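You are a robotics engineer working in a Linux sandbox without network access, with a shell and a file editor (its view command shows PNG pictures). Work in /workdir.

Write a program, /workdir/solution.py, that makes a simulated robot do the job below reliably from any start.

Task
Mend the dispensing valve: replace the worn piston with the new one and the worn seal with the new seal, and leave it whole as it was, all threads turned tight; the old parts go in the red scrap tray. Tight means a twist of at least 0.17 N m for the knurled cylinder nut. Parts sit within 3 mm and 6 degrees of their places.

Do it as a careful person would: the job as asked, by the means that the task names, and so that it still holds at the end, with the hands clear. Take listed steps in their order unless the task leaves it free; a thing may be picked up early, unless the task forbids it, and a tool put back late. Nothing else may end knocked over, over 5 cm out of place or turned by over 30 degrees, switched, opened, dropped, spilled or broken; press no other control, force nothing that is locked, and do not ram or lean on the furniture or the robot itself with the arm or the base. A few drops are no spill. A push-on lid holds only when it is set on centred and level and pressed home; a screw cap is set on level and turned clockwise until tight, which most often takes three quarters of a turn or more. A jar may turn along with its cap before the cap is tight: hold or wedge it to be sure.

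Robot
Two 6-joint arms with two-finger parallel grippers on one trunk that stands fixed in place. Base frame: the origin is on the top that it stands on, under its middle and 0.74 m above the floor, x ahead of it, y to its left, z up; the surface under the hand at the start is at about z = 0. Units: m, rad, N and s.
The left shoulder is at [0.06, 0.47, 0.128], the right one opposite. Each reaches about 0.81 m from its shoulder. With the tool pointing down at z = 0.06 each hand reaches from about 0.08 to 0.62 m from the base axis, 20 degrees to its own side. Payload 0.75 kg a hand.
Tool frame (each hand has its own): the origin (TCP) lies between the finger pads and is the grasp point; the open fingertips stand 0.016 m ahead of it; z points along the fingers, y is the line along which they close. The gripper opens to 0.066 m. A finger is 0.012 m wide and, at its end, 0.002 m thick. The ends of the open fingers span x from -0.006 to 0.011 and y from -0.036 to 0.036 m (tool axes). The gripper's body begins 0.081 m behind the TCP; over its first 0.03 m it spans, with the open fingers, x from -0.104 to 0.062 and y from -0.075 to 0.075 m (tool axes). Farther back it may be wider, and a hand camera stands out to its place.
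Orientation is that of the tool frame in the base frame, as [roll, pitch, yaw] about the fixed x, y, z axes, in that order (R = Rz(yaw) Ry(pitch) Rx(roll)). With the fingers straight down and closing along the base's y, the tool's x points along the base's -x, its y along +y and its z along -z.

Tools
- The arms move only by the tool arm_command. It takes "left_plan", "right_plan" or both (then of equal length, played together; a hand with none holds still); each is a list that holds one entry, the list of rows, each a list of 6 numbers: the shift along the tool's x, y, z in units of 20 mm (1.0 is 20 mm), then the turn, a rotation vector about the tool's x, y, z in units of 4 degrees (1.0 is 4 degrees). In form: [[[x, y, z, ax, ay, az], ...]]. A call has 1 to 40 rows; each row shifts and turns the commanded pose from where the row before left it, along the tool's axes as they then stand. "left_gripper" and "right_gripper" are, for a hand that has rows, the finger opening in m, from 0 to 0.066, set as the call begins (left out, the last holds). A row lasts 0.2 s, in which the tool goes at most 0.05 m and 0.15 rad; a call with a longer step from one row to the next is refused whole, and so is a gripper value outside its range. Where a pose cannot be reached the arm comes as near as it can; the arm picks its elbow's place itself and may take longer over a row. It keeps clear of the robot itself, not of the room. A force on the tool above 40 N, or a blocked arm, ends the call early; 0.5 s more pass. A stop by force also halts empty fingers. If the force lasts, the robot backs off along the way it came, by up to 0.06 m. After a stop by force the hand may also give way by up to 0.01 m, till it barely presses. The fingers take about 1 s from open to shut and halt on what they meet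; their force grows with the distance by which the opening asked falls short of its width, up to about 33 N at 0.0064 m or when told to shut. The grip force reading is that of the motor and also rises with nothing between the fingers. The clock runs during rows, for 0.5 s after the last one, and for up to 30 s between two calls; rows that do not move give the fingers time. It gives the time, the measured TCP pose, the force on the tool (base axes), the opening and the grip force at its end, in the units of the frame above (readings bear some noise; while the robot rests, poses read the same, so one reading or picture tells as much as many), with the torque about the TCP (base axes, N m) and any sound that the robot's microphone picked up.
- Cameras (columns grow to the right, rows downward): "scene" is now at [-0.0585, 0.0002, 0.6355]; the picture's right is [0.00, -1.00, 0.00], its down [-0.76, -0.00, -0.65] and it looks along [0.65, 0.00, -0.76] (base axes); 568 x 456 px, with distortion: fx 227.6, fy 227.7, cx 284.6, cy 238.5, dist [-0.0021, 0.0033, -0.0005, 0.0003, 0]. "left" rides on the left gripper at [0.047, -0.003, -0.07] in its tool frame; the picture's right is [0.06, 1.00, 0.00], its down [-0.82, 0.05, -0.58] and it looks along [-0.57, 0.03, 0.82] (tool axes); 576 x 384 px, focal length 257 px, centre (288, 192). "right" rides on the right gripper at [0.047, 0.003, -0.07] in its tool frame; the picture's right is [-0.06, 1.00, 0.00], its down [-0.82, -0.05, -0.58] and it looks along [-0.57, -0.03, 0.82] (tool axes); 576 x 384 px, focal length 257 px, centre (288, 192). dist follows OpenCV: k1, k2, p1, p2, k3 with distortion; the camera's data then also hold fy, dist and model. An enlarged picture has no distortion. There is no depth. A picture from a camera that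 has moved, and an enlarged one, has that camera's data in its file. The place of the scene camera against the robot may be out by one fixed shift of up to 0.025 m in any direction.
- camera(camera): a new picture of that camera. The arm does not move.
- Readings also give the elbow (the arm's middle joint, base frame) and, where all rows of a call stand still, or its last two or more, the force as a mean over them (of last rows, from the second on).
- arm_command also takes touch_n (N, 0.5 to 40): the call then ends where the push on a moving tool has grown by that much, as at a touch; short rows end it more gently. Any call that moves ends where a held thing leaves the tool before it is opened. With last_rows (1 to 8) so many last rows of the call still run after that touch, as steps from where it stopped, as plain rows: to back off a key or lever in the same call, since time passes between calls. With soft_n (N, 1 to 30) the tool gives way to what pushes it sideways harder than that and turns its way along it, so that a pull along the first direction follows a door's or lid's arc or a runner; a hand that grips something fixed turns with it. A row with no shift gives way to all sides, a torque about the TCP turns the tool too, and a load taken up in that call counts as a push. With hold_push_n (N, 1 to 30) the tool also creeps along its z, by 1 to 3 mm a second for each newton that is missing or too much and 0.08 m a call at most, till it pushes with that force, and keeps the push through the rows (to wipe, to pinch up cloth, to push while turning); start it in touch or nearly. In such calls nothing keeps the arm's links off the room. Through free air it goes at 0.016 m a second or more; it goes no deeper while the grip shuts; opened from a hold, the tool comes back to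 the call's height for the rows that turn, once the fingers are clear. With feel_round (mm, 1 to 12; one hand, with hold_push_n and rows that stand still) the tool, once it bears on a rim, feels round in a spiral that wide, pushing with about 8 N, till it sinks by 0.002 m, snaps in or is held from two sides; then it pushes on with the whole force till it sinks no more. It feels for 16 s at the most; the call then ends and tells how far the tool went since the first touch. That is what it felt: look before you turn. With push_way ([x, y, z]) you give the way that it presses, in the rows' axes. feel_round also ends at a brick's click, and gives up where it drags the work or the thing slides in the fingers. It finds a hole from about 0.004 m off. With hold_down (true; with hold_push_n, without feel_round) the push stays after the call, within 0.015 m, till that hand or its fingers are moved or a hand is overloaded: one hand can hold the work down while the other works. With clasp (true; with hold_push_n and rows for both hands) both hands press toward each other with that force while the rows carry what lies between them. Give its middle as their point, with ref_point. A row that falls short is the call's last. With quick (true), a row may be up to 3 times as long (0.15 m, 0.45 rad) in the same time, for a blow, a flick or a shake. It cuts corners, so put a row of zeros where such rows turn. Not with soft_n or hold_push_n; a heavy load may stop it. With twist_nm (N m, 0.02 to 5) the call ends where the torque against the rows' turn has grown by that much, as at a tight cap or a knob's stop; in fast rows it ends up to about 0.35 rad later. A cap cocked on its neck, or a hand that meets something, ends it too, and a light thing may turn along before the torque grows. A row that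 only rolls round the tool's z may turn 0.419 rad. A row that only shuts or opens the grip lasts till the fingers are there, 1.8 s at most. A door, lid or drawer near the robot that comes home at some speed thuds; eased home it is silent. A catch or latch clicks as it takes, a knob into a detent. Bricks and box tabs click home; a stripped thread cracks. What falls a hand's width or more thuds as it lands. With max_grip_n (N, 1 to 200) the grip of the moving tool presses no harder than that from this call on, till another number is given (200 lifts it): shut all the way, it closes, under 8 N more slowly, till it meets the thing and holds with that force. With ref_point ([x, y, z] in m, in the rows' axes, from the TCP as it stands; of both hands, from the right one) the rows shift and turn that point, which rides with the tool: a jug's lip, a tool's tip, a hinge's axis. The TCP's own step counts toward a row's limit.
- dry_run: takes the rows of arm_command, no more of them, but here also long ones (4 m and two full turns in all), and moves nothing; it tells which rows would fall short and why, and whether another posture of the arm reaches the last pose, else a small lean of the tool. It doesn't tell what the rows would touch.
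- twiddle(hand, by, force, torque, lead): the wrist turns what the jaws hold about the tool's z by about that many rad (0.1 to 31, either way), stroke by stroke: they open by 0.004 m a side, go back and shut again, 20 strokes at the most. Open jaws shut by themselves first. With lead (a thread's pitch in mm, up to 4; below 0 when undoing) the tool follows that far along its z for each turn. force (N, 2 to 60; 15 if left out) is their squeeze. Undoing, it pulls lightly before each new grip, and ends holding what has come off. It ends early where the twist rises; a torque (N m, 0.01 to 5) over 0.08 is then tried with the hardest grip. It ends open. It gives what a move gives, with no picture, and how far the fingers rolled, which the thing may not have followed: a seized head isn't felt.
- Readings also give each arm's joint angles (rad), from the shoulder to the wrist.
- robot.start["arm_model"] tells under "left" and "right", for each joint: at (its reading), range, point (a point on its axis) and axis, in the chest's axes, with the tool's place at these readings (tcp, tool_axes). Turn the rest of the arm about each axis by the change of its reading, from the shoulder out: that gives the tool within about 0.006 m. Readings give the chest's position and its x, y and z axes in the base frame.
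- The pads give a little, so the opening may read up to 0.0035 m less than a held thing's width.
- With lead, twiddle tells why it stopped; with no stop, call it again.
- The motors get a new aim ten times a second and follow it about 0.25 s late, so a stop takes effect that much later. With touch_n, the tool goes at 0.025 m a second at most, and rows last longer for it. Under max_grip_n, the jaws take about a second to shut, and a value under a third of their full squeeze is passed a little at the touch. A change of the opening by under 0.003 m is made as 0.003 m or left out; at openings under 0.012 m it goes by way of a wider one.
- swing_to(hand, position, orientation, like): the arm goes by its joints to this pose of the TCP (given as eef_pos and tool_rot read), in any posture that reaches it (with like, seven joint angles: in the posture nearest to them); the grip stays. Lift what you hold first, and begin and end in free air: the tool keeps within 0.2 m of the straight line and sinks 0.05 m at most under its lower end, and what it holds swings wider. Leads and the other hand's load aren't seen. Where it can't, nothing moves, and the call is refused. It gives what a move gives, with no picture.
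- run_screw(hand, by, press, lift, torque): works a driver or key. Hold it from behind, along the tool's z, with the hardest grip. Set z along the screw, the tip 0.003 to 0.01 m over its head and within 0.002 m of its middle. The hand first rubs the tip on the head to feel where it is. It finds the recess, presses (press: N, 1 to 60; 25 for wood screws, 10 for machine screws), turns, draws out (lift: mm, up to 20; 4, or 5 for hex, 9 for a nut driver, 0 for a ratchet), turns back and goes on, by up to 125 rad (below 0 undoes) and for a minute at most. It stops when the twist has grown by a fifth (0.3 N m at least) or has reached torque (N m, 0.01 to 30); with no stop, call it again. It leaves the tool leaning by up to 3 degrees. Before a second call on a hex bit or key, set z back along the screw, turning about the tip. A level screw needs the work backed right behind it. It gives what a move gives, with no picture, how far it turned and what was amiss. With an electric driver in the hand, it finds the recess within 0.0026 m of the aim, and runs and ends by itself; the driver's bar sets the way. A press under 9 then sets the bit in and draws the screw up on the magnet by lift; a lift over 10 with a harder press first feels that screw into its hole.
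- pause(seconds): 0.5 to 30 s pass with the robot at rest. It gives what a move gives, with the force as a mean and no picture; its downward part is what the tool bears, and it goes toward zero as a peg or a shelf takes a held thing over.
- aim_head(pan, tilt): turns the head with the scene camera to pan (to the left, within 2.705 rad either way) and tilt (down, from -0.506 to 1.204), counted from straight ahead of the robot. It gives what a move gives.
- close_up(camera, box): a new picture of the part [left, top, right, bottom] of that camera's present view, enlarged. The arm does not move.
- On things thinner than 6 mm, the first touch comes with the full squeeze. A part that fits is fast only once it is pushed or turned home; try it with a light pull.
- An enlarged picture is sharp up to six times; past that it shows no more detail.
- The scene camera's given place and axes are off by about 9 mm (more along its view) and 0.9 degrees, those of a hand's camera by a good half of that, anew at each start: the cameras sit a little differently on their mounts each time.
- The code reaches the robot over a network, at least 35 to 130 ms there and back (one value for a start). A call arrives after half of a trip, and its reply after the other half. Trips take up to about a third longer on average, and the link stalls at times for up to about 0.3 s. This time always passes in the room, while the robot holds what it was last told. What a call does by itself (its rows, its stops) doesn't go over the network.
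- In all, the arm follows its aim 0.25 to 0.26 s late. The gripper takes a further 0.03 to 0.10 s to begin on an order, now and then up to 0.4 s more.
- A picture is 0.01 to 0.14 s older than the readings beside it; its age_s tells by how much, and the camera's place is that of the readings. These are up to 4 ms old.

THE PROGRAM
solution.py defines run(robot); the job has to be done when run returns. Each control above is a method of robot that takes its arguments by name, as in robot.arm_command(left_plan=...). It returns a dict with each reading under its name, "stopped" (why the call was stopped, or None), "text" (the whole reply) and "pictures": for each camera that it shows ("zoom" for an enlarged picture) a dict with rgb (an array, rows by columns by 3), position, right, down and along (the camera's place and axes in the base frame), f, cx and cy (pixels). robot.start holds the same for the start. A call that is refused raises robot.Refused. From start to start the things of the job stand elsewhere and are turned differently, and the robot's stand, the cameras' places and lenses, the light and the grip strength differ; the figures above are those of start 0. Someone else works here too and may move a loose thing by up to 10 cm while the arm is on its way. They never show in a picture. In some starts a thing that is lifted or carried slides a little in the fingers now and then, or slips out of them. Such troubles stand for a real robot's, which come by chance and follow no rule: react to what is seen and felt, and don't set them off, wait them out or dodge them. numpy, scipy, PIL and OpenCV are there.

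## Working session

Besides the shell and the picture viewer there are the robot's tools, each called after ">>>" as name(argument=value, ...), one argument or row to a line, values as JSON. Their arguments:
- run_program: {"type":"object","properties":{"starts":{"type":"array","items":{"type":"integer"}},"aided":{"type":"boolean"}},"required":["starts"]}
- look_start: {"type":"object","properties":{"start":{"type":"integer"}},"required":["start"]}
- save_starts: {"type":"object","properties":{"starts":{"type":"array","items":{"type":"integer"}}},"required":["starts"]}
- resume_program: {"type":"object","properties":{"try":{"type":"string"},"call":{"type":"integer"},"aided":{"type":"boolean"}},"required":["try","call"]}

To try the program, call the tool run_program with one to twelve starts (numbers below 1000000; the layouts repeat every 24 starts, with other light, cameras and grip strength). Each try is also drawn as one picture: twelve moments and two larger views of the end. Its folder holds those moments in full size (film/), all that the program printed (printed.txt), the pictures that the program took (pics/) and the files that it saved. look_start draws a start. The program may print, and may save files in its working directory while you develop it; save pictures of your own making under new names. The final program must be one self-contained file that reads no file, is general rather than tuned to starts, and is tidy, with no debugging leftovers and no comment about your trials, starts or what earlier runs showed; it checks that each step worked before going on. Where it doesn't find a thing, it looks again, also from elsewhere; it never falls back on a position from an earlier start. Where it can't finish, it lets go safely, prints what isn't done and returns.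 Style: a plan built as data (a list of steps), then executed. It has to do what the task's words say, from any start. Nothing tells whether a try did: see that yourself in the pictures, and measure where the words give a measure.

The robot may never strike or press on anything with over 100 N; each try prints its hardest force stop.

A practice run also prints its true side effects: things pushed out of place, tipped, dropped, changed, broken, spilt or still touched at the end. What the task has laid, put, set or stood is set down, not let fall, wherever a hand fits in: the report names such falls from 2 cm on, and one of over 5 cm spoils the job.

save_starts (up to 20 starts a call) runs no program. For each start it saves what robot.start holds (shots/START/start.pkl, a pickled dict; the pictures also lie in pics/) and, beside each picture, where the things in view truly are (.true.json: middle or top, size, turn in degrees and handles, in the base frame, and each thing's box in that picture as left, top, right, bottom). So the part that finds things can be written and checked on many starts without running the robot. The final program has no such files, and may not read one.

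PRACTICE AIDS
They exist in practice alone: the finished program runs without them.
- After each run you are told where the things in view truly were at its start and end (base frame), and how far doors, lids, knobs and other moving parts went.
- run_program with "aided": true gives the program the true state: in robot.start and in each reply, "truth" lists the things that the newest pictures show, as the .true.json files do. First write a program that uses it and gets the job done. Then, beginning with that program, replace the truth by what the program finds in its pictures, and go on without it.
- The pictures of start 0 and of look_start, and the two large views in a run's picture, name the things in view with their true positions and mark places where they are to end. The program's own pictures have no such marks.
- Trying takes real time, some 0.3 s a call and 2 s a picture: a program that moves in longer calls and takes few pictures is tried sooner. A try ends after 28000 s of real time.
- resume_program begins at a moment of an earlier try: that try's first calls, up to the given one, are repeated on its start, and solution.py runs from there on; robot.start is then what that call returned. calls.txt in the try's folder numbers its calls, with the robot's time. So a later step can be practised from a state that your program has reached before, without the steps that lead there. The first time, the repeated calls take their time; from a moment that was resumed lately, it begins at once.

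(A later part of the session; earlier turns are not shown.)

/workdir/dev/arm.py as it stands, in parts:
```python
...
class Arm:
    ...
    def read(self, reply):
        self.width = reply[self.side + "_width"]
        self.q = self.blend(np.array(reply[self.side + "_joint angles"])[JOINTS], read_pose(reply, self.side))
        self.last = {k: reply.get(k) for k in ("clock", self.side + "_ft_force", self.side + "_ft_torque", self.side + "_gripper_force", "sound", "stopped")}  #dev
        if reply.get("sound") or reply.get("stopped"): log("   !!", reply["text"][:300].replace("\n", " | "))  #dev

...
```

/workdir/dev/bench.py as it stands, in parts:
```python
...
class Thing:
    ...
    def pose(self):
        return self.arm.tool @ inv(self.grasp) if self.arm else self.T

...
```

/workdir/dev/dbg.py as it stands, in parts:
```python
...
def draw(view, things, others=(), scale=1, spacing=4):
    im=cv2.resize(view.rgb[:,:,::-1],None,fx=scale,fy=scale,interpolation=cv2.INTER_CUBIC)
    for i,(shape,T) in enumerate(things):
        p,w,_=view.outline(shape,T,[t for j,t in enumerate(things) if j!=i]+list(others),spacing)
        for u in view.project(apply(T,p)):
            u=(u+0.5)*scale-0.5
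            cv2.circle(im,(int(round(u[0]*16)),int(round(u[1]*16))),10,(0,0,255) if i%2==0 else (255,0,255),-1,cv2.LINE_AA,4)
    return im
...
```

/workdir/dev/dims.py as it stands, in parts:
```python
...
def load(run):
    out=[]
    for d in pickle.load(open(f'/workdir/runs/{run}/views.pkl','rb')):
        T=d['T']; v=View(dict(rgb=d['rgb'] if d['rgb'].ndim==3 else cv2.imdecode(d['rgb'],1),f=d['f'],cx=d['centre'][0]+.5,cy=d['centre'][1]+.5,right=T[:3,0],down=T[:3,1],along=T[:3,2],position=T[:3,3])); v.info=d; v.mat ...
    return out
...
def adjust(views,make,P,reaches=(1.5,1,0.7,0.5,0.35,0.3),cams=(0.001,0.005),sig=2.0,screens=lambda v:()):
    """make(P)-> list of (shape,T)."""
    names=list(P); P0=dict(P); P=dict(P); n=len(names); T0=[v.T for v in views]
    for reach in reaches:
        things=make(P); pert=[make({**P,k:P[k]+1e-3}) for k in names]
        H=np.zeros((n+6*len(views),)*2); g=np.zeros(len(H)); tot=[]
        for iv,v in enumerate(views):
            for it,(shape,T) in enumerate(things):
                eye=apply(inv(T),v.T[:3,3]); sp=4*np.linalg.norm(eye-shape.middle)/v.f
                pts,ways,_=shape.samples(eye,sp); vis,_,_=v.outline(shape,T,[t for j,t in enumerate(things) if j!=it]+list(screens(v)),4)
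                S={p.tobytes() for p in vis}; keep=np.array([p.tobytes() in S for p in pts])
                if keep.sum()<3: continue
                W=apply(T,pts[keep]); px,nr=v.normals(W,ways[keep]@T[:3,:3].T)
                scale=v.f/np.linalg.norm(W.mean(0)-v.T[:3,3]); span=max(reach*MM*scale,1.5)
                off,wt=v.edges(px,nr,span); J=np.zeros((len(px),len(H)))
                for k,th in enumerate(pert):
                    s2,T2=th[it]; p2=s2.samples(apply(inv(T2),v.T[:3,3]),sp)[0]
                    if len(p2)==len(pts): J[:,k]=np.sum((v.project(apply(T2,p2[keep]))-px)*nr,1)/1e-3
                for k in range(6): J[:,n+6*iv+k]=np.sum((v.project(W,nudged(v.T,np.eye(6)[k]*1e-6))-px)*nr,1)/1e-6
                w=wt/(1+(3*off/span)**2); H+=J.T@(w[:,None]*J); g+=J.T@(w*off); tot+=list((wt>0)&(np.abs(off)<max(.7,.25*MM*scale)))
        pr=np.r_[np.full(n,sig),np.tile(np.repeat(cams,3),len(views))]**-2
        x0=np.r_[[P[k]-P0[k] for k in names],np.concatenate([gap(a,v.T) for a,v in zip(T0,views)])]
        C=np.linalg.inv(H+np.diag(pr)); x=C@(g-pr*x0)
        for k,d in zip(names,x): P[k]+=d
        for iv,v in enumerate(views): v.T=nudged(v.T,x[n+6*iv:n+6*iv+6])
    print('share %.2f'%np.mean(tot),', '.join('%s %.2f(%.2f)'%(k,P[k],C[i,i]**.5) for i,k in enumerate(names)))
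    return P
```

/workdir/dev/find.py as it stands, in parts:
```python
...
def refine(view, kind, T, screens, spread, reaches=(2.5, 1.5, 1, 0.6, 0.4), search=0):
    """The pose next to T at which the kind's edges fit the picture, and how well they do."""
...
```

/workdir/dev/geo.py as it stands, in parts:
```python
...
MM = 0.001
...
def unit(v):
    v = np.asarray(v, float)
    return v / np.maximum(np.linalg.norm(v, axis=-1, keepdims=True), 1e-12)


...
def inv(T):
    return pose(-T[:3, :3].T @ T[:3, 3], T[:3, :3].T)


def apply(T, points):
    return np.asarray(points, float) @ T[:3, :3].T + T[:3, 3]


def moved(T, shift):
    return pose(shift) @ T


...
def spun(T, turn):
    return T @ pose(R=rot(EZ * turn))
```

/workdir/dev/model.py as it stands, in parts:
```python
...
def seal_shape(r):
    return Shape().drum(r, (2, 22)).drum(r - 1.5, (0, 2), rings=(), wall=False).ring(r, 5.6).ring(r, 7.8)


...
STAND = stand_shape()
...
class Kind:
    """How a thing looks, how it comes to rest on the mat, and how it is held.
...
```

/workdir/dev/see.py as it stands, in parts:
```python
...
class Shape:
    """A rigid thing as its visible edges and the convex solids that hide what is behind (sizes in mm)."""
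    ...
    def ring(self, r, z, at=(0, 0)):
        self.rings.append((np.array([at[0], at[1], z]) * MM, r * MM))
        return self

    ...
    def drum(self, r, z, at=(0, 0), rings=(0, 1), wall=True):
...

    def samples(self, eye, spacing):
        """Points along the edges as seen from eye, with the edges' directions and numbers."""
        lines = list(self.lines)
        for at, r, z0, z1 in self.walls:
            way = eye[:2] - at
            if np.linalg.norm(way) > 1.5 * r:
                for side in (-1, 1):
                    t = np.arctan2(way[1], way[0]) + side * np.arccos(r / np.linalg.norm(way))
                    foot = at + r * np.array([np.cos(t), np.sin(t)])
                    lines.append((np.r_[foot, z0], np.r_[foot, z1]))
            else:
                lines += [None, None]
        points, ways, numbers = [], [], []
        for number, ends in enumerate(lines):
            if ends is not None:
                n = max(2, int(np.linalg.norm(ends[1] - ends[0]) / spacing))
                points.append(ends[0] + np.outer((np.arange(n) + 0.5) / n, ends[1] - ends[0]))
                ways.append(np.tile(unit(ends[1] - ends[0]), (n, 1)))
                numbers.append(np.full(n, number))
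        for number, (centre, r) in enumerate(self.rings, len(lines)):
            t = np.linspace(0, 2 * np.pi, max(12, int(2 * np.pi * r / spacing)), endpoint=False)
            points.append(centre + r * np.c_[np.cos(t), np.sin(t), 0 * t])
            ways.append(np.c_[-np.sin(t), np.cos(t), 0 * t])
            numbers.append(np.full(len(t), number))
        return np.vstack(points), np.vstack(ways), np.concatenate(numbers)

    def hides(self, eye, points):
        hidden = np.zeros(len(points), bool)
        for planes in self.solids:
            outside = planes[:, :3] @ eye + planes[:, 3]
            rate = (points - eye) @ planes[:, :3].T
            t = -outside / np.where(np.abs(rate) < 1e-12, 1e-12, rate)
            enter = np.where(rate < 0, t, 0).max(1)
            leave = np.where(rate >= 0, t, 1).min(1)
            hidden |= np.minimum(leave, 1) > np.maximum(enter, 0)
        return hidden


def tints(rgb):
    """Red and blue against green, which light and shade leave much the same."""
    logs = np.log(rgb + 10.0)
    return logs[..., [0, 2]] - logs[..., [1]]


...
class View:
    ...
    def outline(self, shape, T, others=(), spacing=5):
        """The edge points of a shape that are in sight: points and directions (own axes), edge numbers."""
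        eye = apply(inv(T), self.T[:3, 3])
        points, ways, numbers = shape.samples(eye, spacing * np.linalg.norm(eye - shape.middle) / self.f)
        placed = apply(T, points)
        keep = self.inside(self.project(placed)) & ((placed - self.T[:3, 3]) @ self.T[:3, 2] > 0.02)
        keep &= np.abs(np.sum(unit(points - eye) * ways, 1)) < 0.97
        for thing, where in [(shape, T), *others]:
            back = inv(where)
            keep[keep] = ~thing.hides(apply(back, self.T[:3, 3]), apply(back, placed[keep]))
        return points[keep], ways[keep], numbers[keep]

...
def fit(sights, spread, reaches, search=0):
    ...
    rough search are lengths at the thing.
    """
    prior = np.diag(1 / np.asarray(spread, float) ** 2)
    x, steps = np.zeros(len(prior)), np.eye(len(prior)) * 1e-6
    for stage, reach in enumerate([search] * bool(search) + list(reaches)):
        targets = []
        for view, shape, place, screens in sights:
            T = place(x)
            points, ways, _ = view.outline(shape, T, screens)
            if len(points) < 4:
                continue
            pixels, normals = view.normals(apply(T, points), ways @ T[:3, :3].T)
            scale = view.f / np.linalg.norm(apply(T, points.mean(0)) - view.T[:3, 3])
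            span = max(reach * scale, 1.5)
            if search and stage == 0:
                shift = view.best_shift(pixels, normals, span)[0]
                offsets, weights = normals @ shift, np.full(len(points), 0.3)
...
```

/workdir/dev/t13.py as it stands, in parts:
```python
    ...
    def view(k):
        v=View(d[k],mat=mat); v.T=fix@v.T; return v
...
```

View /workdir/pics/a.png

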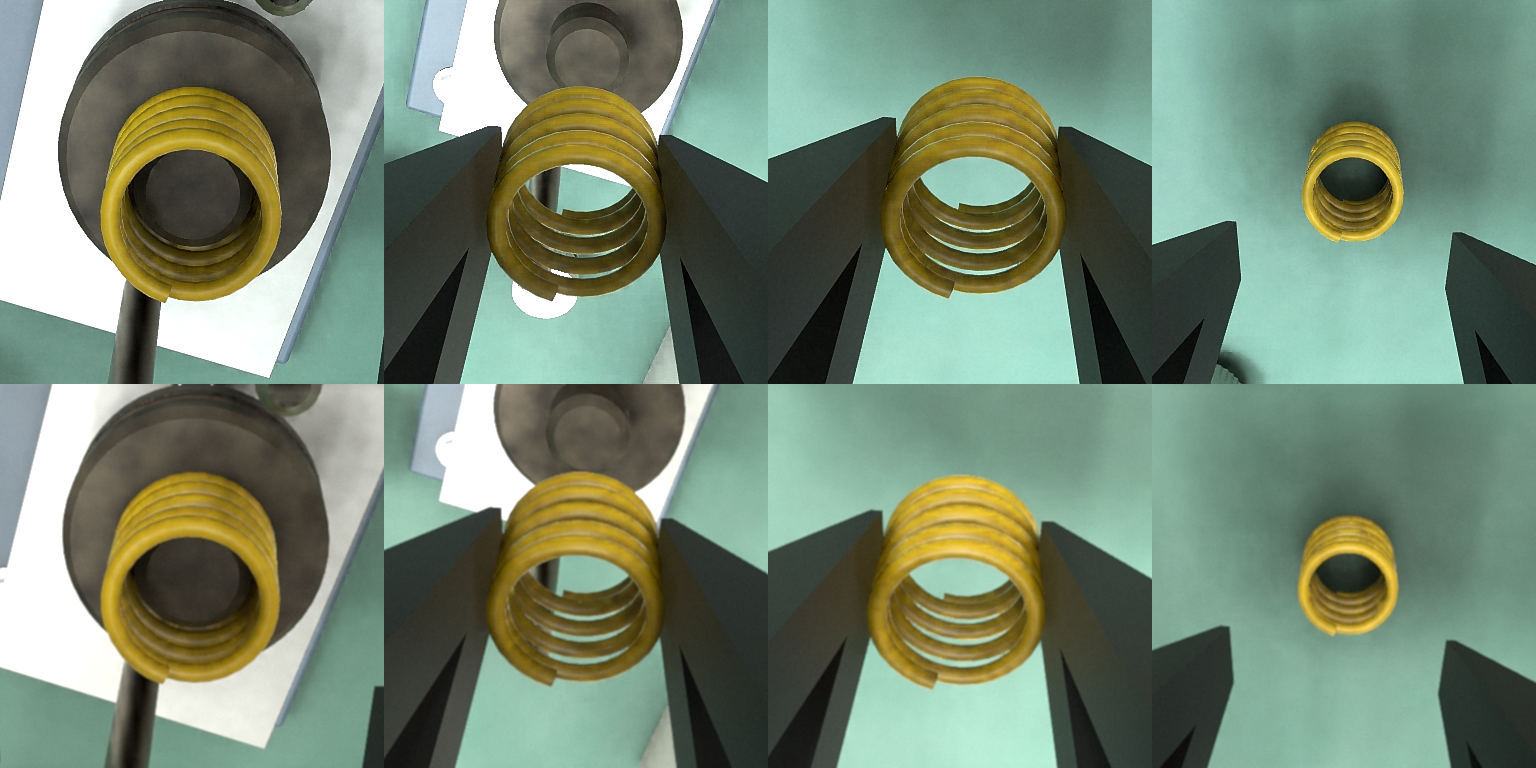

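```bash
cd /workdir/dev; python3 - <<'EOF'
s=open('see.py').read()
s=s.replace('''def tints(rgb):''','''class Coil(Shape):
    """A wire wound into a spring, with its upper end on the x axis."""

    def __init__(self, r, wire, height, turns):
        super().__init__()
        self.drum(r + wire, (0, height))
        t = np.linspace(-2 * np.pi * turns, 0, 480)
        self.core = np.c_[r * np.cos(t), r * np.sin(t), np.linspace(wire, height - wire, len(t))] * MM
        self.ways, self.wire = unit(np.gradient(self.core, axis=0)), wire * MM

    def samples(self, eye, spacing):
        every = int(spacing / np.linalg.norm(self.core[1] - self.core[0])) + 1
        core, ways = self.core[::every], self.ways[::every]
        out = unit(np.cross(ways, core - eye)) * self.wire
        return np.vstack([core + out, core - out]), np.vstack([ways, ways])

    def hides(self, eye, points):
        along = unit(points - eye) @ (self.core - eye).T
        crossed = np.sum((self.core - eye) ** 2, 1) - along ** 2 < (0.9 * self.wire) ** 2
        return np.any(crossed & (along < np.linalg.norm(points - eye, axis=1)[:, None]), axis=1)


def tints(rgb):''')
# edge numbers are no longer used
old=s[s.index('    def samples(self, eye, spacing):\n        """Points along'):s.index('    def hides(self, eye, points):\n        hidden')]
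new='''    def samples(self, eye, spacing):
        """Points along the edges as seen from eye, with the edges' directions."""
        lines, points, ways = list(self.lines), [], []
        for at, r, z0, z1 in self.walls:
            way = eye[:2] - at
            for side in (-1, 1) if np.linalg.norm(way) > 1.5 * r else ():
                t = np.arctan2(way[1], way[0]) + side * np.arccos(r / np.linalg.norm(way))
                foot = at + r * np.array([np.cos(t), np.sin(t)])
                lines.append((np.r_[foot, z0], np.r_[foot, z1]))
        for a, b in lines:
            n = max(2, int(np.linalg.norm(b - a) / spacing))
            points.append(a + np.outer((np.arange(n) + 0.5) / n, b - a))
            ways.append(np.tile(unit(b - a), (n, 1)))
        for centre, r in self.rings:
            t = np.linspace(0, 2 * np.pi, max(12, int(2 * np.pi * r / spacing)), endpoint=False)
            points.append(centre + r * np.c_[np.cos(t), np.sin(t), 0 * t])
            ways.append(np.c_[-np.sin(t), np.cos(t), 0 * t])
        return np.vstack(points), np.vstack(ways)

'''
s=s.replace(old,new)
s=s.replace("points and directions (own axes), edge numbers.","points and directions, in its own axes.")
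s=s.replace("points, ways, numbers = shape.samples(","points, ways = shape.samples(").replace("return points[keep], ways[keep], numbers[keep]","return points[keep], ways[keep]").replace("points, ways, _ = view.outline","points, ways = view.outline")
open('see.py','w').write(s)
for f in ('dims.py','dbg.py'):
    s=open(f).read().replace("p,w,_=view.outline","p,w=view.outline").replace("pts,ways,_=shape.samples","pts,ways=shape.samples").replace("vis,_,_=v.outline","vis,_=v.outline")
    open(f,'w').write(s)
EOF
sed -n 30,44p dims.py
cat > t18.py <<'EOF'
from dims import *
from find import *
V=[load('019_start8')[48],load('019_start4')[61]]
best=[]
for ph in range(0,360,20):
    k=Kind(Coil(8.75,1.2,20,4),(0,0),10,11)
    T,m=refine(V[0],k,spun(pose([0,0,.098]),np.radians(ph)),[],[.002]*3+[.02,.02,.2])
    best.append((m.share,ph)); print(ph,'%.2f'%m.share,m.count,m.numbers*1000)
ph=max(best)[1]
def make(P): return [(Coil(P['r'],P['w'],P['h'],P['n']/10),spun(pose(np.array([0,0,P['z']])*MM),np.radians(P['ph']*5)))]
P=adjust(V,make,dict(r=8.75,w=1.2,h=20,n=40,z=98,ph=ph/5),reaches=(1,0.7,0.5,0.35,0.3,.2),cams=(0.0004,0.002))
cv2.imwrite('../pics/a.png',np.hstack([draw(v,make(P),(),1.4) for v in V]))
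EOF
python3 t18.py
```

```text
                W=apply(T,pts[keep]); px,nr=v.normals(W,ways[keep]@T[:3,:3].T)
                scale=v.f/np.linalg.norm(W.mean(0)-v.T[:3,3]); span=max(reach*MM*scale,1.5)
                off,wt=v.edges(px,nr,span); J=np.zeros((len(px),len(H)))
                for k,th in enumerate(pert):
                    s2,T2=th[it]; p2=s2.samples(apply(inv(T2),v.T[:3,3]),sp)[0]
                    if len(p2)==len(pts): J[:,k]=np.sum((v.project(apply(T2,p2[keep]))-px)*nr,1)/1e-3
                for k in range(6): J[:,n+6*iv+k]=np.sum((v.project(W,nudged(v.T,np.eye(6)[k]*1e-6))-px)*nr,1)/1e-6
                w=wt/(1+(3*off/span)**2); H+=J.T@(w[:,None]*J); g+=J.T@(w*off); tot+=list((wt>0)&(np.abs(off)<max(.7,.25*MM*scale)))
        pr=np.r_[np.full(n,sig),np.tile(np.repeat(cams,3),len(views))]**-2
        x0=np.r_[[P[k]-P0[k] for k in names],np.concatenate([gap(a,v.T) for a,v in zip(T0,views)])]
        C=np.linalg.inv(H+np.diag(pr)); x=C@(g-pr*x0)
        for k,d in zip(names,x): P[k]+=d
        for iv,v in enumerate(views): v.T=nudged(v.T,x[n+6*iv:n+6*iv+6])
    print('share %.2f'%np.mean(tot),', '.join('%s %.2f(%.2f)'%(k,P[k],C[i,i]**.5) for i,k in enumerate(names)))
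    return P
0 0.89 299 [-0.25  0.81  1.62 -8.63 -4.08 -1.15]
20 0.89 301 [-0.25  0.76  1.74 -9.64 -3.62 -2.48]
40 0.89 298 [ -0.24   0.73   1.88 -11.8   -2.03 -12.61]
60 0.91 298 [ -0.24   0.79   2.25  -9.37  -3.54 -27.14]
80 0.90 296 [ -0.24   0.84   2.59  -9.28  -0.83 -29.86]
100 0.86 295 [ -0.24   0.85   2.83  -6.79  -3.1  -29.76]
120 0.89 295 [ -0.23   0.94   3.22  -9.5   -0.3  -33.25]
140 0.91 296 [ -0.24   1.     3.56 -20.82  -1.5  -39.62]
160 0.84 292 [ -0.29   1.02   3.84 -22.46  -8.31 -28.92]
180 0.86 294 [ -0.31   1.04   4.13 -20.45 -13.34 -24.24]
200 0.89 295 [ -0.27   1.05   4.31 -25.99  -5.62 -32.47]
220 0.87 294 [ -0.22   1.04   4.38 -27.16  -0.15 -33.52]
240 0.88 295 [ -0.18   0.99   4.41 -27.18  -2.3  -37.8 ]
260 0.81 296 [ -0.07   0.58   2.83 -18.    -7.22 -17.62]
280 0.84 296 [ -0.25   0.81   0.76 -10.41  -4.93  -5.77]
300 0.86 297 [-0.25  0.86  1.08 -8.46 -3.19 -7.88]
320 0.87 298 [-0.25  0.79  1.13 -9.53 -2.97 -9.1 ]
340 0.88 296 [-0.24  0.77  1.27 -9.98 -4.54 -9.76]
share 0.83 r 8.93(0.05), w 1.20(0.01), h 19.45(0.33), n 40.48(0.66), z 98.18(0.95), ph 11.98(1.98)
```

View /workdir/pics/a.png

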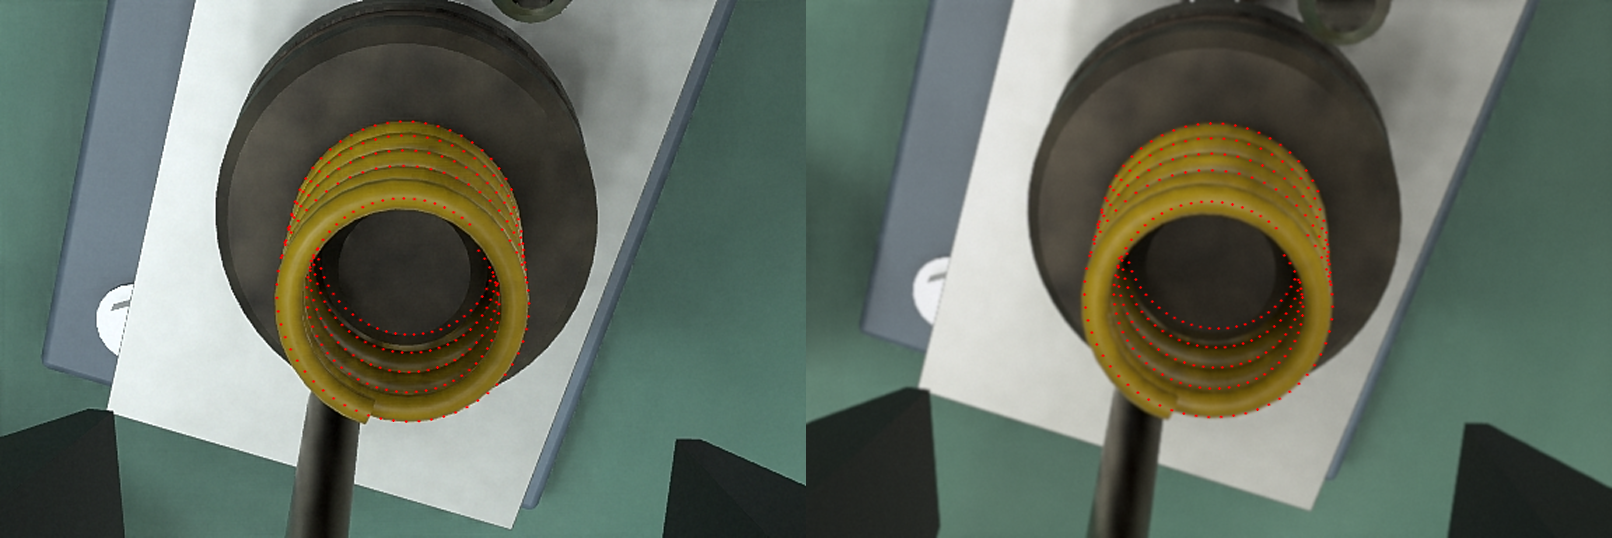

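```bash
cd /workdir/dev; grep -A1 -E "measure worn seal" ../runs/020_start8/log.txt | head -2; cat > t18.py <<'EOF'
from dims import *
from find import *
V=[load('019_start8')[48],load('019_start4')[61]]
def make(P): return [(Coil(P['r'],P['w'],P['h'],4),spun(pose(np.array([0,0,98])*MM),-np.pi/2))]
P=adjust(V,make,dict(r=8.85,w=1.2,h=20),reaches=(1,0.7,0.5,0.35,0.3,.2),cams=(0.0003,0.002))
ims=[draw(v,make(P),(),1) for v in V]
k=Kind(Coil(P['r'],P['w'],P['h'],4),(0,0),10,11)
for run,ns in (('019_start8',(51,52,53)),('019_start4',(64,65,66))):
    A=load(run)
    for n in ns:
        v=A[n-1]; T0=v.info['poses'][0]
        T,m=refine(v,k,T0,[],[.003]*3+[.05,.05,.02]); print(n,'%.2f'%m.share,m.count,apply(inv(v.T),apply(T,k.anchor))*1000,T[:3,3]*1000,T[:2,2]*1000)
V=[v for v in load('020_start8') if v.info['tag']=='measure'][3:4]
def make(P): return [(seal_shape(P['r']).ring(P['c'],22),pose([0,0,.062]))]
P=adjust(V,make,dict(r=10.95,c=4.6),reaches=(1,0.7,0.5,0.35,0.3,.2),cams=(0.0003,0.002))
ims+=[draw(v,make(P),[(STAND,np.eye(4))],1) for v in V]
cv2.imwrite('../pics/a.png',np.hstack(ims))
EOF
python3 t18.py
```

```text
   measure worn seal share 0.87 n 252 [ -0.04   2.48   4.     7.54 -21.72   0.02]
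      [d013]
share 0.76 r 8.98(0.02), w 1.21(0.01), h 19.63(0.15)
51 0.65 303 [ -6.18 -10.74 101.64] [ -0.79  -3.32 140.25] [36.53 35.89]
52 0.82 322 [ -5.6  -11.51 100.74] [-77.29 119.06  37.33] [  3.76 -51.28]
53 0.87 198 [ -4.7  -35.6  133.99] [-79.55 122.3   -0.98] [-4.25 -4.67]
64 0.80 319 [-4.79 -7.14 98.25] [  1.18   0.   140.77] [-6.57 -3.06]
65 0.83 322 [-4.79 -6.98 98.1 ] [-78.63 118.84  37.16] [-20.06 -17.96]
66 0.67 196 [ -3.98 -31.29 132.09] [-79.56 121.21   3.04] [ -1.71 -35.04]
share 0.62 r 10.95(0.03), c 4.17(0.04)
```

View /workdir/pics/a.png

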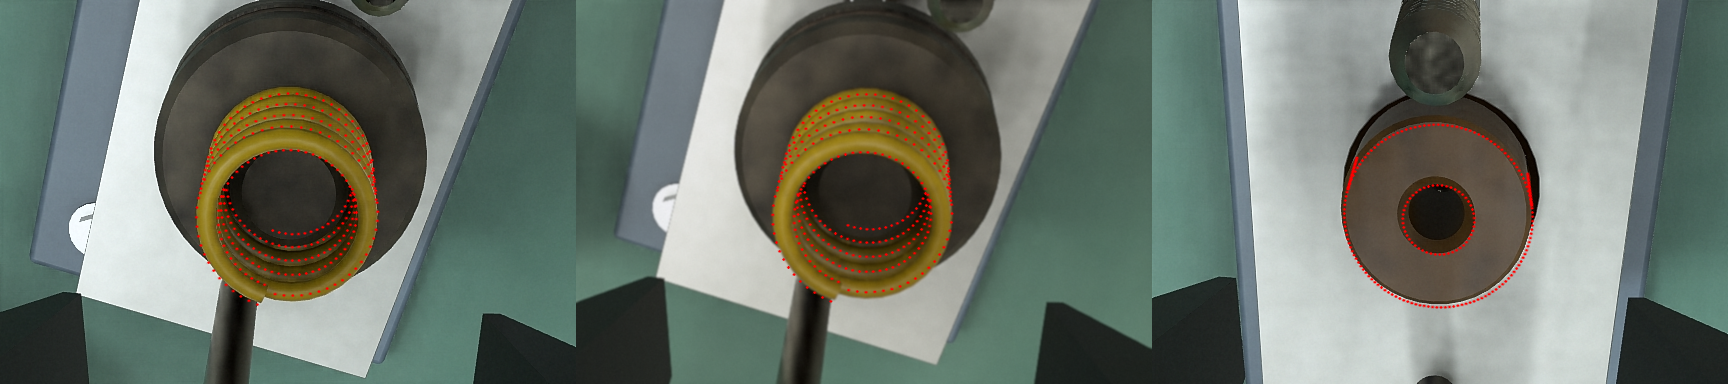

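```bash
cd /workdir/dev; sed -i 's/np.tile(np.repeat(cams,3),len(views))\]/np.concatenate([getattr(v,"prior",np.repeat(cams,3)) for v in views])]/' dims.py; cat > t18.py <<'EOF'
from dims import *
from find import *
k=Kind(Coil(8.9,1.2,19.8,4),(0,0),10,11)
V=[]
for run,ns in (('019_start8',(49,51,52)),('019_start4',(62,64,65))):
    A=load(run)
    for i,n in enumerate(ns):
        v=A[n-1]; T0=spun(v.info['poses'][0],-np.pi/2)
        if i==0: T0=spun(pose([-.0002,.0005,.098]),-np.pi/2)
        if n in (51,52): T0=moved(T0,[0,.002,.002])
        T,m=refine(v,k,T0,[],[.003,.003,.003 if i else 1e-5,.03 if i else .002,.03 if i else .002,.002]); print(n,'%.2f'%m.share,m.numbers*1000)
        v.T=inv(T)@v.T; v.prior=[.002,.002,.003,.03,.03,.03] if i else [.001,.001,.0002,.002,.002,.002]; V.append(v)
def make(P):
    c=Coil(P['r'],P['w'],20,4); c.core[:,2]=np.interp(np.linspace(0,8,480),np.arange(9),[P['z%d'%i] for i in range(9)])*MM
    return [(c,np.eye(4))]
P=adjust(V,make,dict(r=8.9,w=1.2,**{'z%d'%i:1.2+17.6*i/8 for i in range(9)}),reaches=(1,1,0.7,0.7,0.5,0.35,0.3,.2),sig=.7)
ims=[draw(v,make(P),(),1.4)[:,130:660] for v in V[:3]]
cv2.imwrite('../pics/a.png',np.hstack(ims))
V=[v for v in load('020_start8') if v.info['tag']=='measure'][3:6]
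for i,v in enumerate(V):
    T=v.info['poses'][0]; 
    if i==0: T=pose([0,.0005,.062])
    k=Kind(seal_shape(10.95).ring(4.6,22),(0,0),10,11)
    T,m=refine(v,k,T,[(STAND,np.eye(4))],[.003,.003,.003 if i else 1e-5,.03 if i else .002,.03 if i else .002,.002]); print('%.2f'%m.share,m.numbers*1000)
    v.T=inv(T)@v.T; v.prior=[.002,.002,.003,.03,.03,.03] if i else [.001,.001,.0002,.002,.002,.002]
def make(P): return [(Shape().drum(P['r'],(P['b'],22)).ring(P['r'],P['g1']).ring(P['r'],P['g2']).ring(P['c'],22),np.eye(4))]
P=adjust(V,make,dict(r=10.95,c=4.6,b=2,g1=5.6,g2=7.8),reaches=(1,0.7,0.5,0.35,0.3,.2),screens=lambda v:[(STAND,pose([0,0,-.062]))] if v is V[0] else [])
EOF
python3 t18.py
```

```text
49 0.85 [ 0.04  0.06 -0.    0.06  0.2   0.02]
51 0.71 [ 0.82 -0.51 -1.34 -3.27 19.23  0.  ]
52 0.78 [ 1.43 -1.38 -3.22 57.31 -4.52  0.  ]
62 0.73 [ 0.05 -0.1  -0.   -0.55 -0.35  0.  ]
64 0.76 [ -0.15   0.02  -1.01  -0.9  -12.31  -0.  ]
65 0.79 [ -0.04   0.38  -0.21  22.2  -17.4   -0.  ]
share 0.78 r 8.88(0.02), w 1.25(0.01), z0 3.12(0.26), z1 3.80(0.25), z2 4.99(0.25), z3 7.17(0.25), z4 9.55(0.24), z5 11.83(0.24), z6 14.17(0.23), z7 16.23(0.23), z8 18.99(0.23)
0.79 [-0.27  0.55  0.    0.05 -0.46 -0.  ]
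0.88 [-0.01 -1.47 -2.8   8.32 -0.34  0.  ]
0.91 [ 1.32 -0.04 -2.84  0.78  8.19 -0.  ]
share 0.90 r 11.05(0.02), c 4.55(0.02), b 1.30(0.16), g1 4.38(0.15), g2 7.27(0.11)
```

View /workdir/pics/a.png

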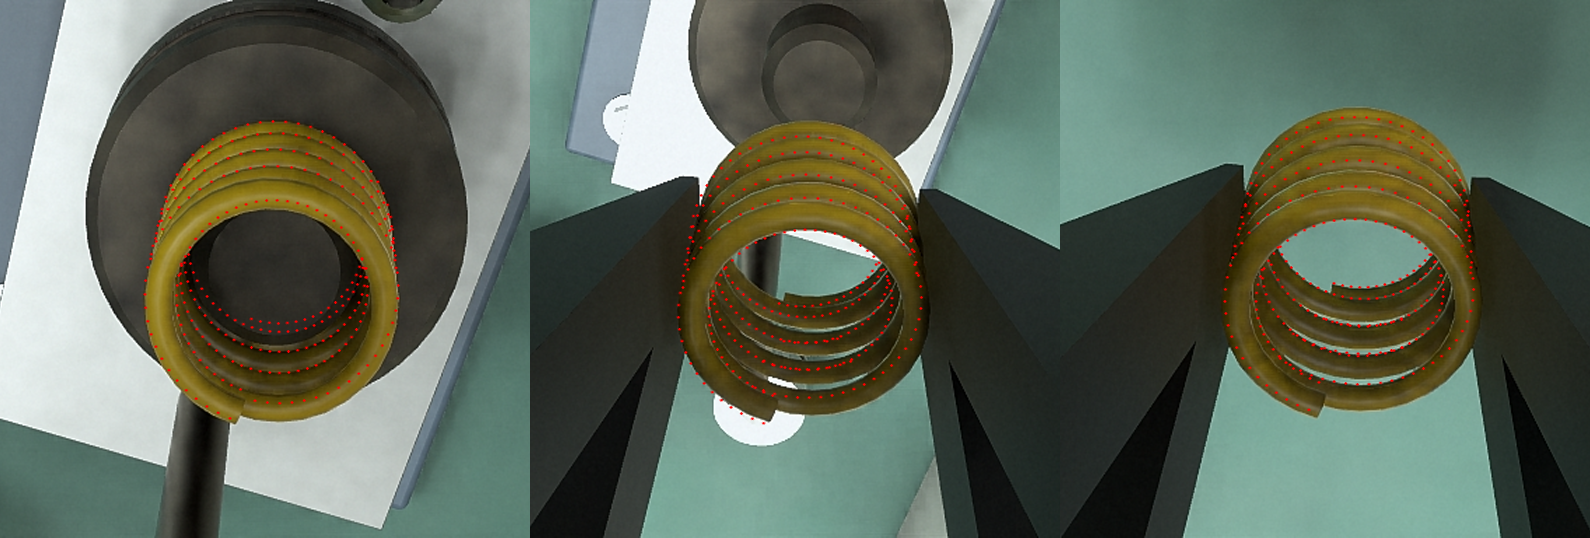

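```bash
cd /workdir/dev; python3 - <<'EOF'
s=open('see.py').read()
s=s.replace('''        along = unit(points - eye) @ (self.core - eye).T
        crossed = np.sum((self.core - eye) ** 2, 1) - along ** 2 < (0.9 * self.wire) ** 2
        return np.any(crossed & (along < np.linalg.norm(points - eye, axis=1)[:, None]), axis=1)
''','''        along = unit(points - eye) @ (self.core - eye).T
        return np.any(np.sum((self.core - eye) ** 2, 1) - along ** 2 < (0.9 * self.wire) ** 2, axis=1)
''').replace('''"""A wire wound into a spring, with its upper end on the x axis."""''','''"""A wire wound into a spring, with its upper end on the x axis; only its outline against other things counts."""''')
open('see.py','w').write(s)
EOF
cat > t18.py <<'EOF'
from dims import *
from find import *
k=Kind(Coil(8.85,1.25,20,4),(0,0),10,11)
V=[]
for run,ns in (('019_start8',(49,51,52,53)),('019_start4',(62,64,65,66))):
    A=load(run)
    for i,n in enumerate(ns):
        v=A[n-1]; T0=spun(v.info['poses'][0],-np.pi/2)
        if i==0: T0=spun(pose([-.0002,.0005,.098]),-np.pi/2)
        if n in (51,52): T0=moved(T0,[0,.002,.002])
        if i==3: T0=moved(T0,[0,0,-T0[2,3]])
        F=[refine(v,k,spun(T0,a),[],[.003,.003,.003,.03,.03,.002]) for a in np.arange(8)*np.pi/4]
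        print(n,np.array([m.share for T,m in F]),F[0][1].count,F[0][1].numbers*1000)
        T=F[0][0] if i else refine(v,k,T0,[],[.003,.003,1e-5,.002,.002,.002])[0]
        v.T=inv(T)@v.T; v.prior=[.002,.002,.003,.03,.03,.03] if i else [.001,.001,.0002,.002,.002,.002]; V.append(v)
def make(P):
    c=Coil(P['r'],P['w'],20,4); c.core[:,2]=np.interp(np.linspace(0,8,480),[0,1,2,6,7,8],[P['z%d'%i] for i in (0,1,2,6,7,8)])*MM
    return [(c,np.eye(4))]
P=adjust(V,make,dict(r=8.9,w=1.2,**{'z%d'%i:1.2+17.6*i/8 for i in (0,1,2,6,7,8)}),reaches=(1.5,1,1,0.7,0.7,0.5,0.35,0.3,.2),sig=.7)
ims=[draw(v,make(P),(),1.2)[:,130:560] for v in V[:4]]
cv2.imwrite('../pics/a.png',np.hstack(ims))
EOF
python3 t18.py
```

```text
49 [0.75 0.82 0.8  0.8  0.79 0.87 0.87 0.82] 124 [ 0.07 -0.14  0.67 26.93  7.78 -0.  ]
51 [0.73 0.88 0.87 0.88 0.82 0.88 0.76 0.79] 173 [ 0.99 -0.67 -3.3  56.09 -0.64 -0.  ]
52 [0.9  0.88 0.94 0.91 0.88 0.63 0.63 0.67] 177 [  1.65   0.06  -0.95  61.47 -11.6    0.  ]
53 [0.83 0.83 0.83 0.76 0.8  0.75 0.8  0.82] 82 [-0.02 -0.22  0.92 29.77 -9.88 -0.  ]
62 [0.77 0.75 0.74 0.7  0.79 0.79 0.57 0.71] 124 [ 0.04 -0.17  0.48 35.56  7.13 -0.  ]
64 [0.78 0.76 0.81 0.75 0.79 0.67 0.7  0.77] 200 [-0.17 -0.69 -1.46 73.29 -1.   -0.  ]
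65 [0.86 0.87 0.85 0.84 0.83 0.76 0.82 0.84] 190 [-0.1   0.03 -0.57 44.63 -8.67 -0.  ]
66 [0.73 0.72 0.73 0.67 0.56 0.61 0.72 0.74] 82 [ 0.01 -0.26  1.18 25.98 -2.7  -0.  ]
share 0.89 r 8.92(0.03), w 1.30(0.01), z0 3.32(0.31), z1 2.41(0.30), z2 4.83(0.30), z6 13.80(0.27), z7 16.88(0.27), z8 18.33(0.27)
```

View /workdir/pics/a.png

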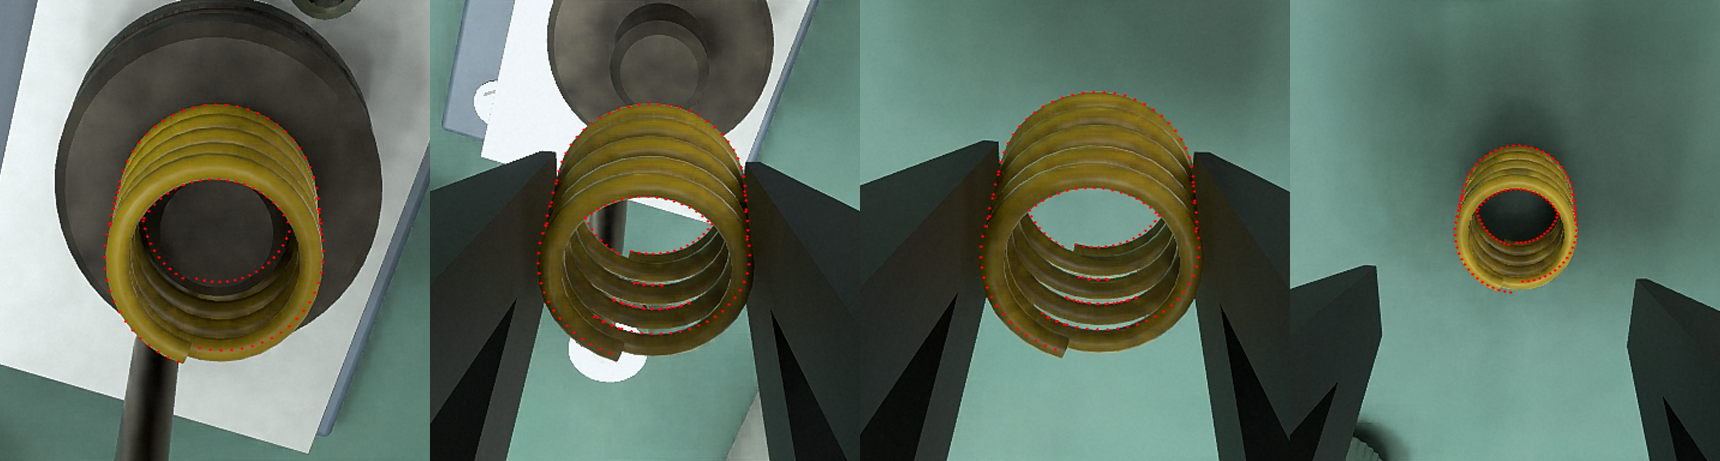

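```bash
cd /workdir/dev; cat > t18.py <<'EOF'
from dims import *
from find import *
def coil(r,w,z):
    c=Coil(r,w,20,4); c.core[:,2]=np.interp(np.linspace(0,8,480),np.arange(9),z)*MM; return c
Z=[1.25,2.5,3.9,6.9,10,13.1,16.1,17.5,18.75]
k=Kind(coil(8.85,1.25,Z),(0,0),10,11)
V=[]
for run,ns in (('019_start8',(49,51,52,53)),('019_start4',(62,64,65,66))):
    A=load(run)
    for i,n in enumerate(ns):
        v=A[n-1]; T0=spun(v.info['poses'][0],-np.pi/2)
        if i==0: T0=spun(pose([-.0002,.0005,.098]),-np.pi/2)
        if n in (51,52): T0=moved(T0,[0,.002,.002])
        if i==3: T0=moved(T0,[0,0,-T0[2,3]])
        F=[refine(v,k,spun(T0,a),[],[.003,.003,.003,.03,.03,.002]) for a in np.arange(8)*np.pi/4]
        print(n,np.array([m.share for T,m in F]),F[0][1].count,F[0][1].numbers*1000)
        T=F[0][0] if i else refine(v,k,T0,[],[.003,.003,1e-5,.002,.002,.002])[0]
        v.T=inv(T)@v.T; v.prior=[.002,.002,.003,.01,.01,.01] if i else [.001,.001,.0002,.002,.002,.002]; V.append(v)
def make(P):
    z=[P['z%d'%i] for i in range(4)]
    return [(coil(P['r'],P['w'],z+[10]+[20-a for a in z[::-1]]),np.eye(4))]
P=adjust(V,make,dict(r=8.9,w=1.2,**{'z%d'%i:Z[i] for i in range(4)}),reaches=(1.5,1,1,0.7,0.7,0.5,0.35,0.3,.2),sig=.7)
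ims=[draw(v,make(P),(),1.2)[:,130:560] for v in V[:4]]
cv2.imwrite('../pics/a.png',np.hstack(ims))
EOF
python3 t18.py
```

```text
49 [0.8  0.83 0.79 0.73 0.68 0.74 0.78 0.83] 124 [ 0.09 -0.08  1.1  -7.2   0.45 -0.  ]
51 [0.73 0.62 0.68 0.71 0.78 0.66 0.72 0.74] 211 [ 1.    0.99  1.28 32.38 -5.18 -0.  ]
52 [0.63 0.7  0.71 0.77 0.77 0.68 0.8  0.78] 195 [  1.16  -0.79  -1.39 -14.99  12.97  -0.  ]
53 [0.89 0.89 0.79 0.8  0.8  0.81 0.82 0.91] 91 [-0.   -0.24  1.02 -7.33 -3.31  0.  ]
62 [0.84 0.77 0.73 0.68 0.7  0.74 0.7  0.83] 149 [ 0.02  0.07  1.7  -9.59 -2.99 -0.  ]
64 [0.72 0.71 0.66 0.8  0.79 0.8  0.76 0.7 ] 210 [-0.12  0.47  1.44 -3.19 -6.65  0.  ]
65 [0.79 0.79 0.77 0.82 0.89 0.7  0.79 0.76] 212 [ -0.09   0.58   1.4   -2.3  -19.46   0.  ]
66 [0.85 0.8  0.66 0.75 0.71 0.7  0.72 0.82] 100 [  0.03  -0.14   1.85 -12.97  -0.81   0.  ]
share 0.82 r 9.00(0.01), w 1.14(0.01), z0 1.37(0.05), z1 2.11(0.06), z2 3.15(0.04), z3 6.91(0.06)
```

View /workdir/pics/a.png

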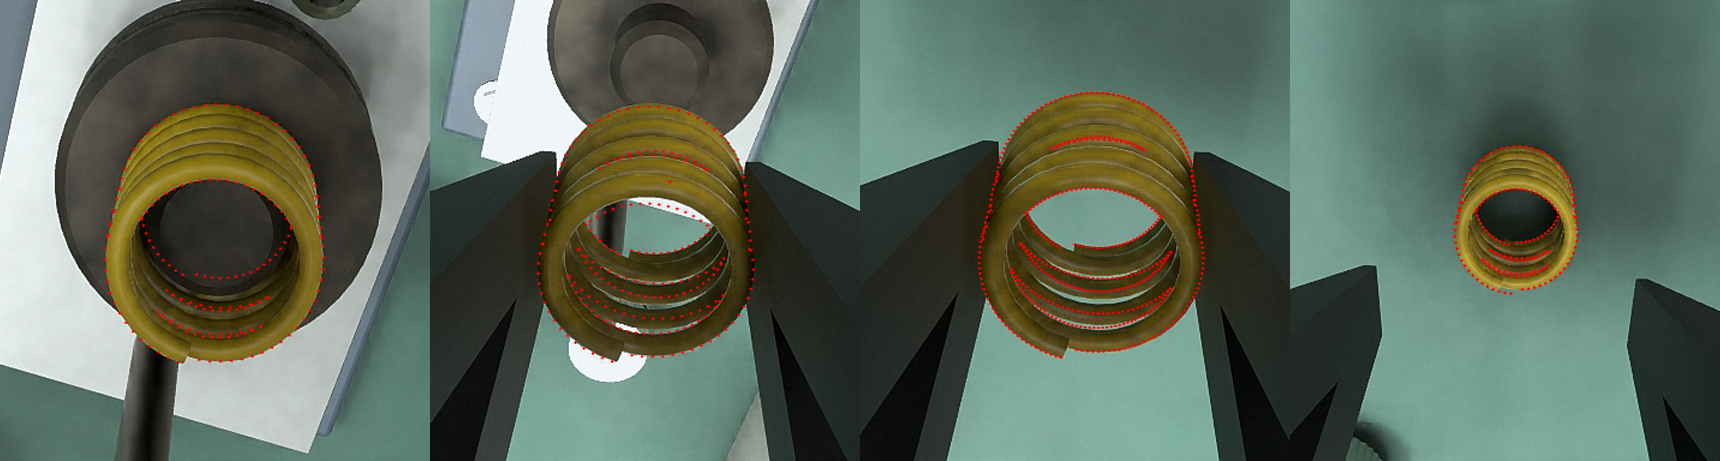

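```bash
cd /workdir/dev; python3 - <<'EOF'
s=open('see.py').read()
old=s[s.index('class Coil(Shape):'):s.index('    def samples(self, eye, spacing):\n        every')]
new='''class Coil(Shape):
    """A spring, taken as a tube of wire rings; only its outline against other things counts."""

    def __init__(self, r, wire, height):
        super().__init__()
        self.drum(r + wire, (0, height))
        z, t = (a.ravel() for a in np.meshgrid(np.linspace(2.3, height - 2.3, 11), np.arange(96) * np.pi / 48, indexing="ij"))
        self.core, self.wire = np.c_[r * np.cos(t), r * np.sin(t), z] * MM, wire * MM
        self.ways = np.c_[-np.sin(t), np.cos(t), 0 * t]

'''
s=s.replace(old,new)
s=s.replace('''        every = int(spacing / np.linalg.norm(self.core[1] - self.core[0])) + 1
        core, ways = self.core[::every], self.ways[::every]
        out = unit(np.cross(ways, core - eye)) * self.wire
        return np.vstack([core + out, core - out]), np.vstack([ways, ways])
''','''        out = unit(np.cross(self.ways, self.core - eye)) * self.wire
        return np.vstack([self.core + out, self.core - out]), np.vstack([self.ways, self.ways])
''').replace("(0.9 * self.wire)","(0.97 * self.wire)")
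open('see.py','w').write(s)
EOF
cat > t18.py <<'EOF'
from dims import *
from find import *
import time
k=Kind(Coil(8.95,1.17,20),(0,0),10,11)
ims=[]
for yellow in (0,1):
  for run,ns in (('019_start8',(49,51,52,53)),('019_start4',(62,64,65,66))):
    A=load(run)
    for i,n in enumerate(ns):
        v=A[n-1]; T0=v.info['poses'][0]
        if yellow: v.smooth=np.repeat(np.float32(np.clip(v.mat[1]-tints(v.smooth)[...,1:],0.1,0.5)*300),3,2)
        if i==0: T0=pose([0,0,.098])
        if i==3: T0=moved(T0,[0,0,-T0[2,3]])
        t=time.time(); F=[refine(v,k,moved(T0,d),[],[.003,.003,.003,.02,.02,.002]) for d in np.array([[0,0,0],[0,1.5,1.5],[0,-1.5,1],[1,1,-1.5]])*MM]
        P=np.array([apply(inv(v.T),apply(T,k.anchor)) for T,m in F])*1000
        print(n,np.array([m.share for T,m in F]),F[0][1].count,P.mean(0),P.std(0),F[0][0][:3,3]*1000,F[0][0][:2,2]*1000,'%.2f'%(time.time()-t))
        if yellow and n<60: v.rgb=np.uint8(v.smooth); ims.append(draw(v,[(k.shape,F[0][0])],(),1)[:,100:480])
cv2.imwrite('../pics/a.png',np.hstack(ims))
EOF
python3 t18.py
```

```text
49 [0.81 0.8  0.8  0.81] 230 [ -5.99 -39.3  136.45] [0.   0.02 0.04] [ 0.01 -0.05 97.52] [-0.63 -3.61] 0.22
51 [0.7  0.82 0.49 0.93] 204 [ -5.52 -10.75  99.2 ] [0.82 1.01 3.03] [ -0.38  -0.63 142.37] [  0.32 -19.41] 0.18
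52 [0.88 0.91 0.69 0.91] 212 [ -5.42 -11.33  99.68] [0.85 0.21 4.21] [-76.92 120.23  39.92] [ 3.48 15.83] 0.17
53 [0.95 0.95 0.94 0.84] 229 [ -4.67 -35.59 133.64] [0.02 0.21 0.28] [-79.59 122.49  -0.5 ] [ 0.82 -5.86] 0.16
62 [0.77 0.76 0.76 0.77] 222 [ -5.   -31.41 132.16] [0.   0.03 0.09] [-0.    0.01 97.8 ] [-2.05 -5.54] 0.21
64 [0.83 0.83 0.84 0.83] 209 [-4.69 -7.07 98.54] [0.02 0.01 0.06] [  1.22  -0.06 140.58] [  5.6  -14.55] 0.17
65 [0.85 0.85 0.86 0.67] 210 [ -4.76  -7.51 100.86] [0.01 0.81 3.85] [-78.67 118.45  36.65] [-10.73  -5.16] 0.18
66 [0.91 0.9  0.91 0.65] 222 [ -4.   -33.07 135.46] [0.   0.48 0.55] [-79.53 120.42  -0.35] [ 3.28 -9.67] 0.17
49 [0.78 0.8  0.79 0.81] 232 [ -6.08 -39.08 135.99] [0.   0.02 0.04] [-0.2   0.09 98.07] [  8.13 -11.43] 0.16
51 [0.85 0.85 0.41 0.86] 206 [ -5.4  -10.81  98.77] [0.87 1.17 2.86] [ -0.3    0.5  143.52] [ 3.54 -2.93] 0.14
52 [0.82 0.82 0.53 0.82] 207 [ -5.35 -11.28  98.62] [0.8  0.06 3.97] [-76.66 120.89  41.01] [-12.28  14.38] 0.14
53 [0.88 0.88 0.88 0.88] 226 [ -4.68 -35.51 133.55] [0.   0.01 0.02] [-79.6  122.77  -0.58] [  1.8  -34.82] 0.14
62 [0.73 0.74 0.74 0.74] 214 [ -4.95 -31.02 130.81] [0.   0.01 0.02] [-0.07  0.59 99.14] [ -5.09 -20.47] 0.14
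64 [0.74 0.74 0.74 0.75] 211 [-4.77 -6.85 97.09] [0.01 0.02 0.12] [  0.95   0.39 141.87] [ 4.31 -0.97] 0.14
65 [0.74 0.75 0.74 0.72] 211 [-4.76 -6.59 95.72] [0.02 0.07 0.29] [-78.93 119.63  39.46] [ 1.75 16.47] 0.14
66 [0.85 0.85 0.85 0.85] 214 [ -4.05 -32.84 135.13] [0.   0.   0.02] [-79.58 120.75  -0.34] [  2.57 -38.41] 0.13
```

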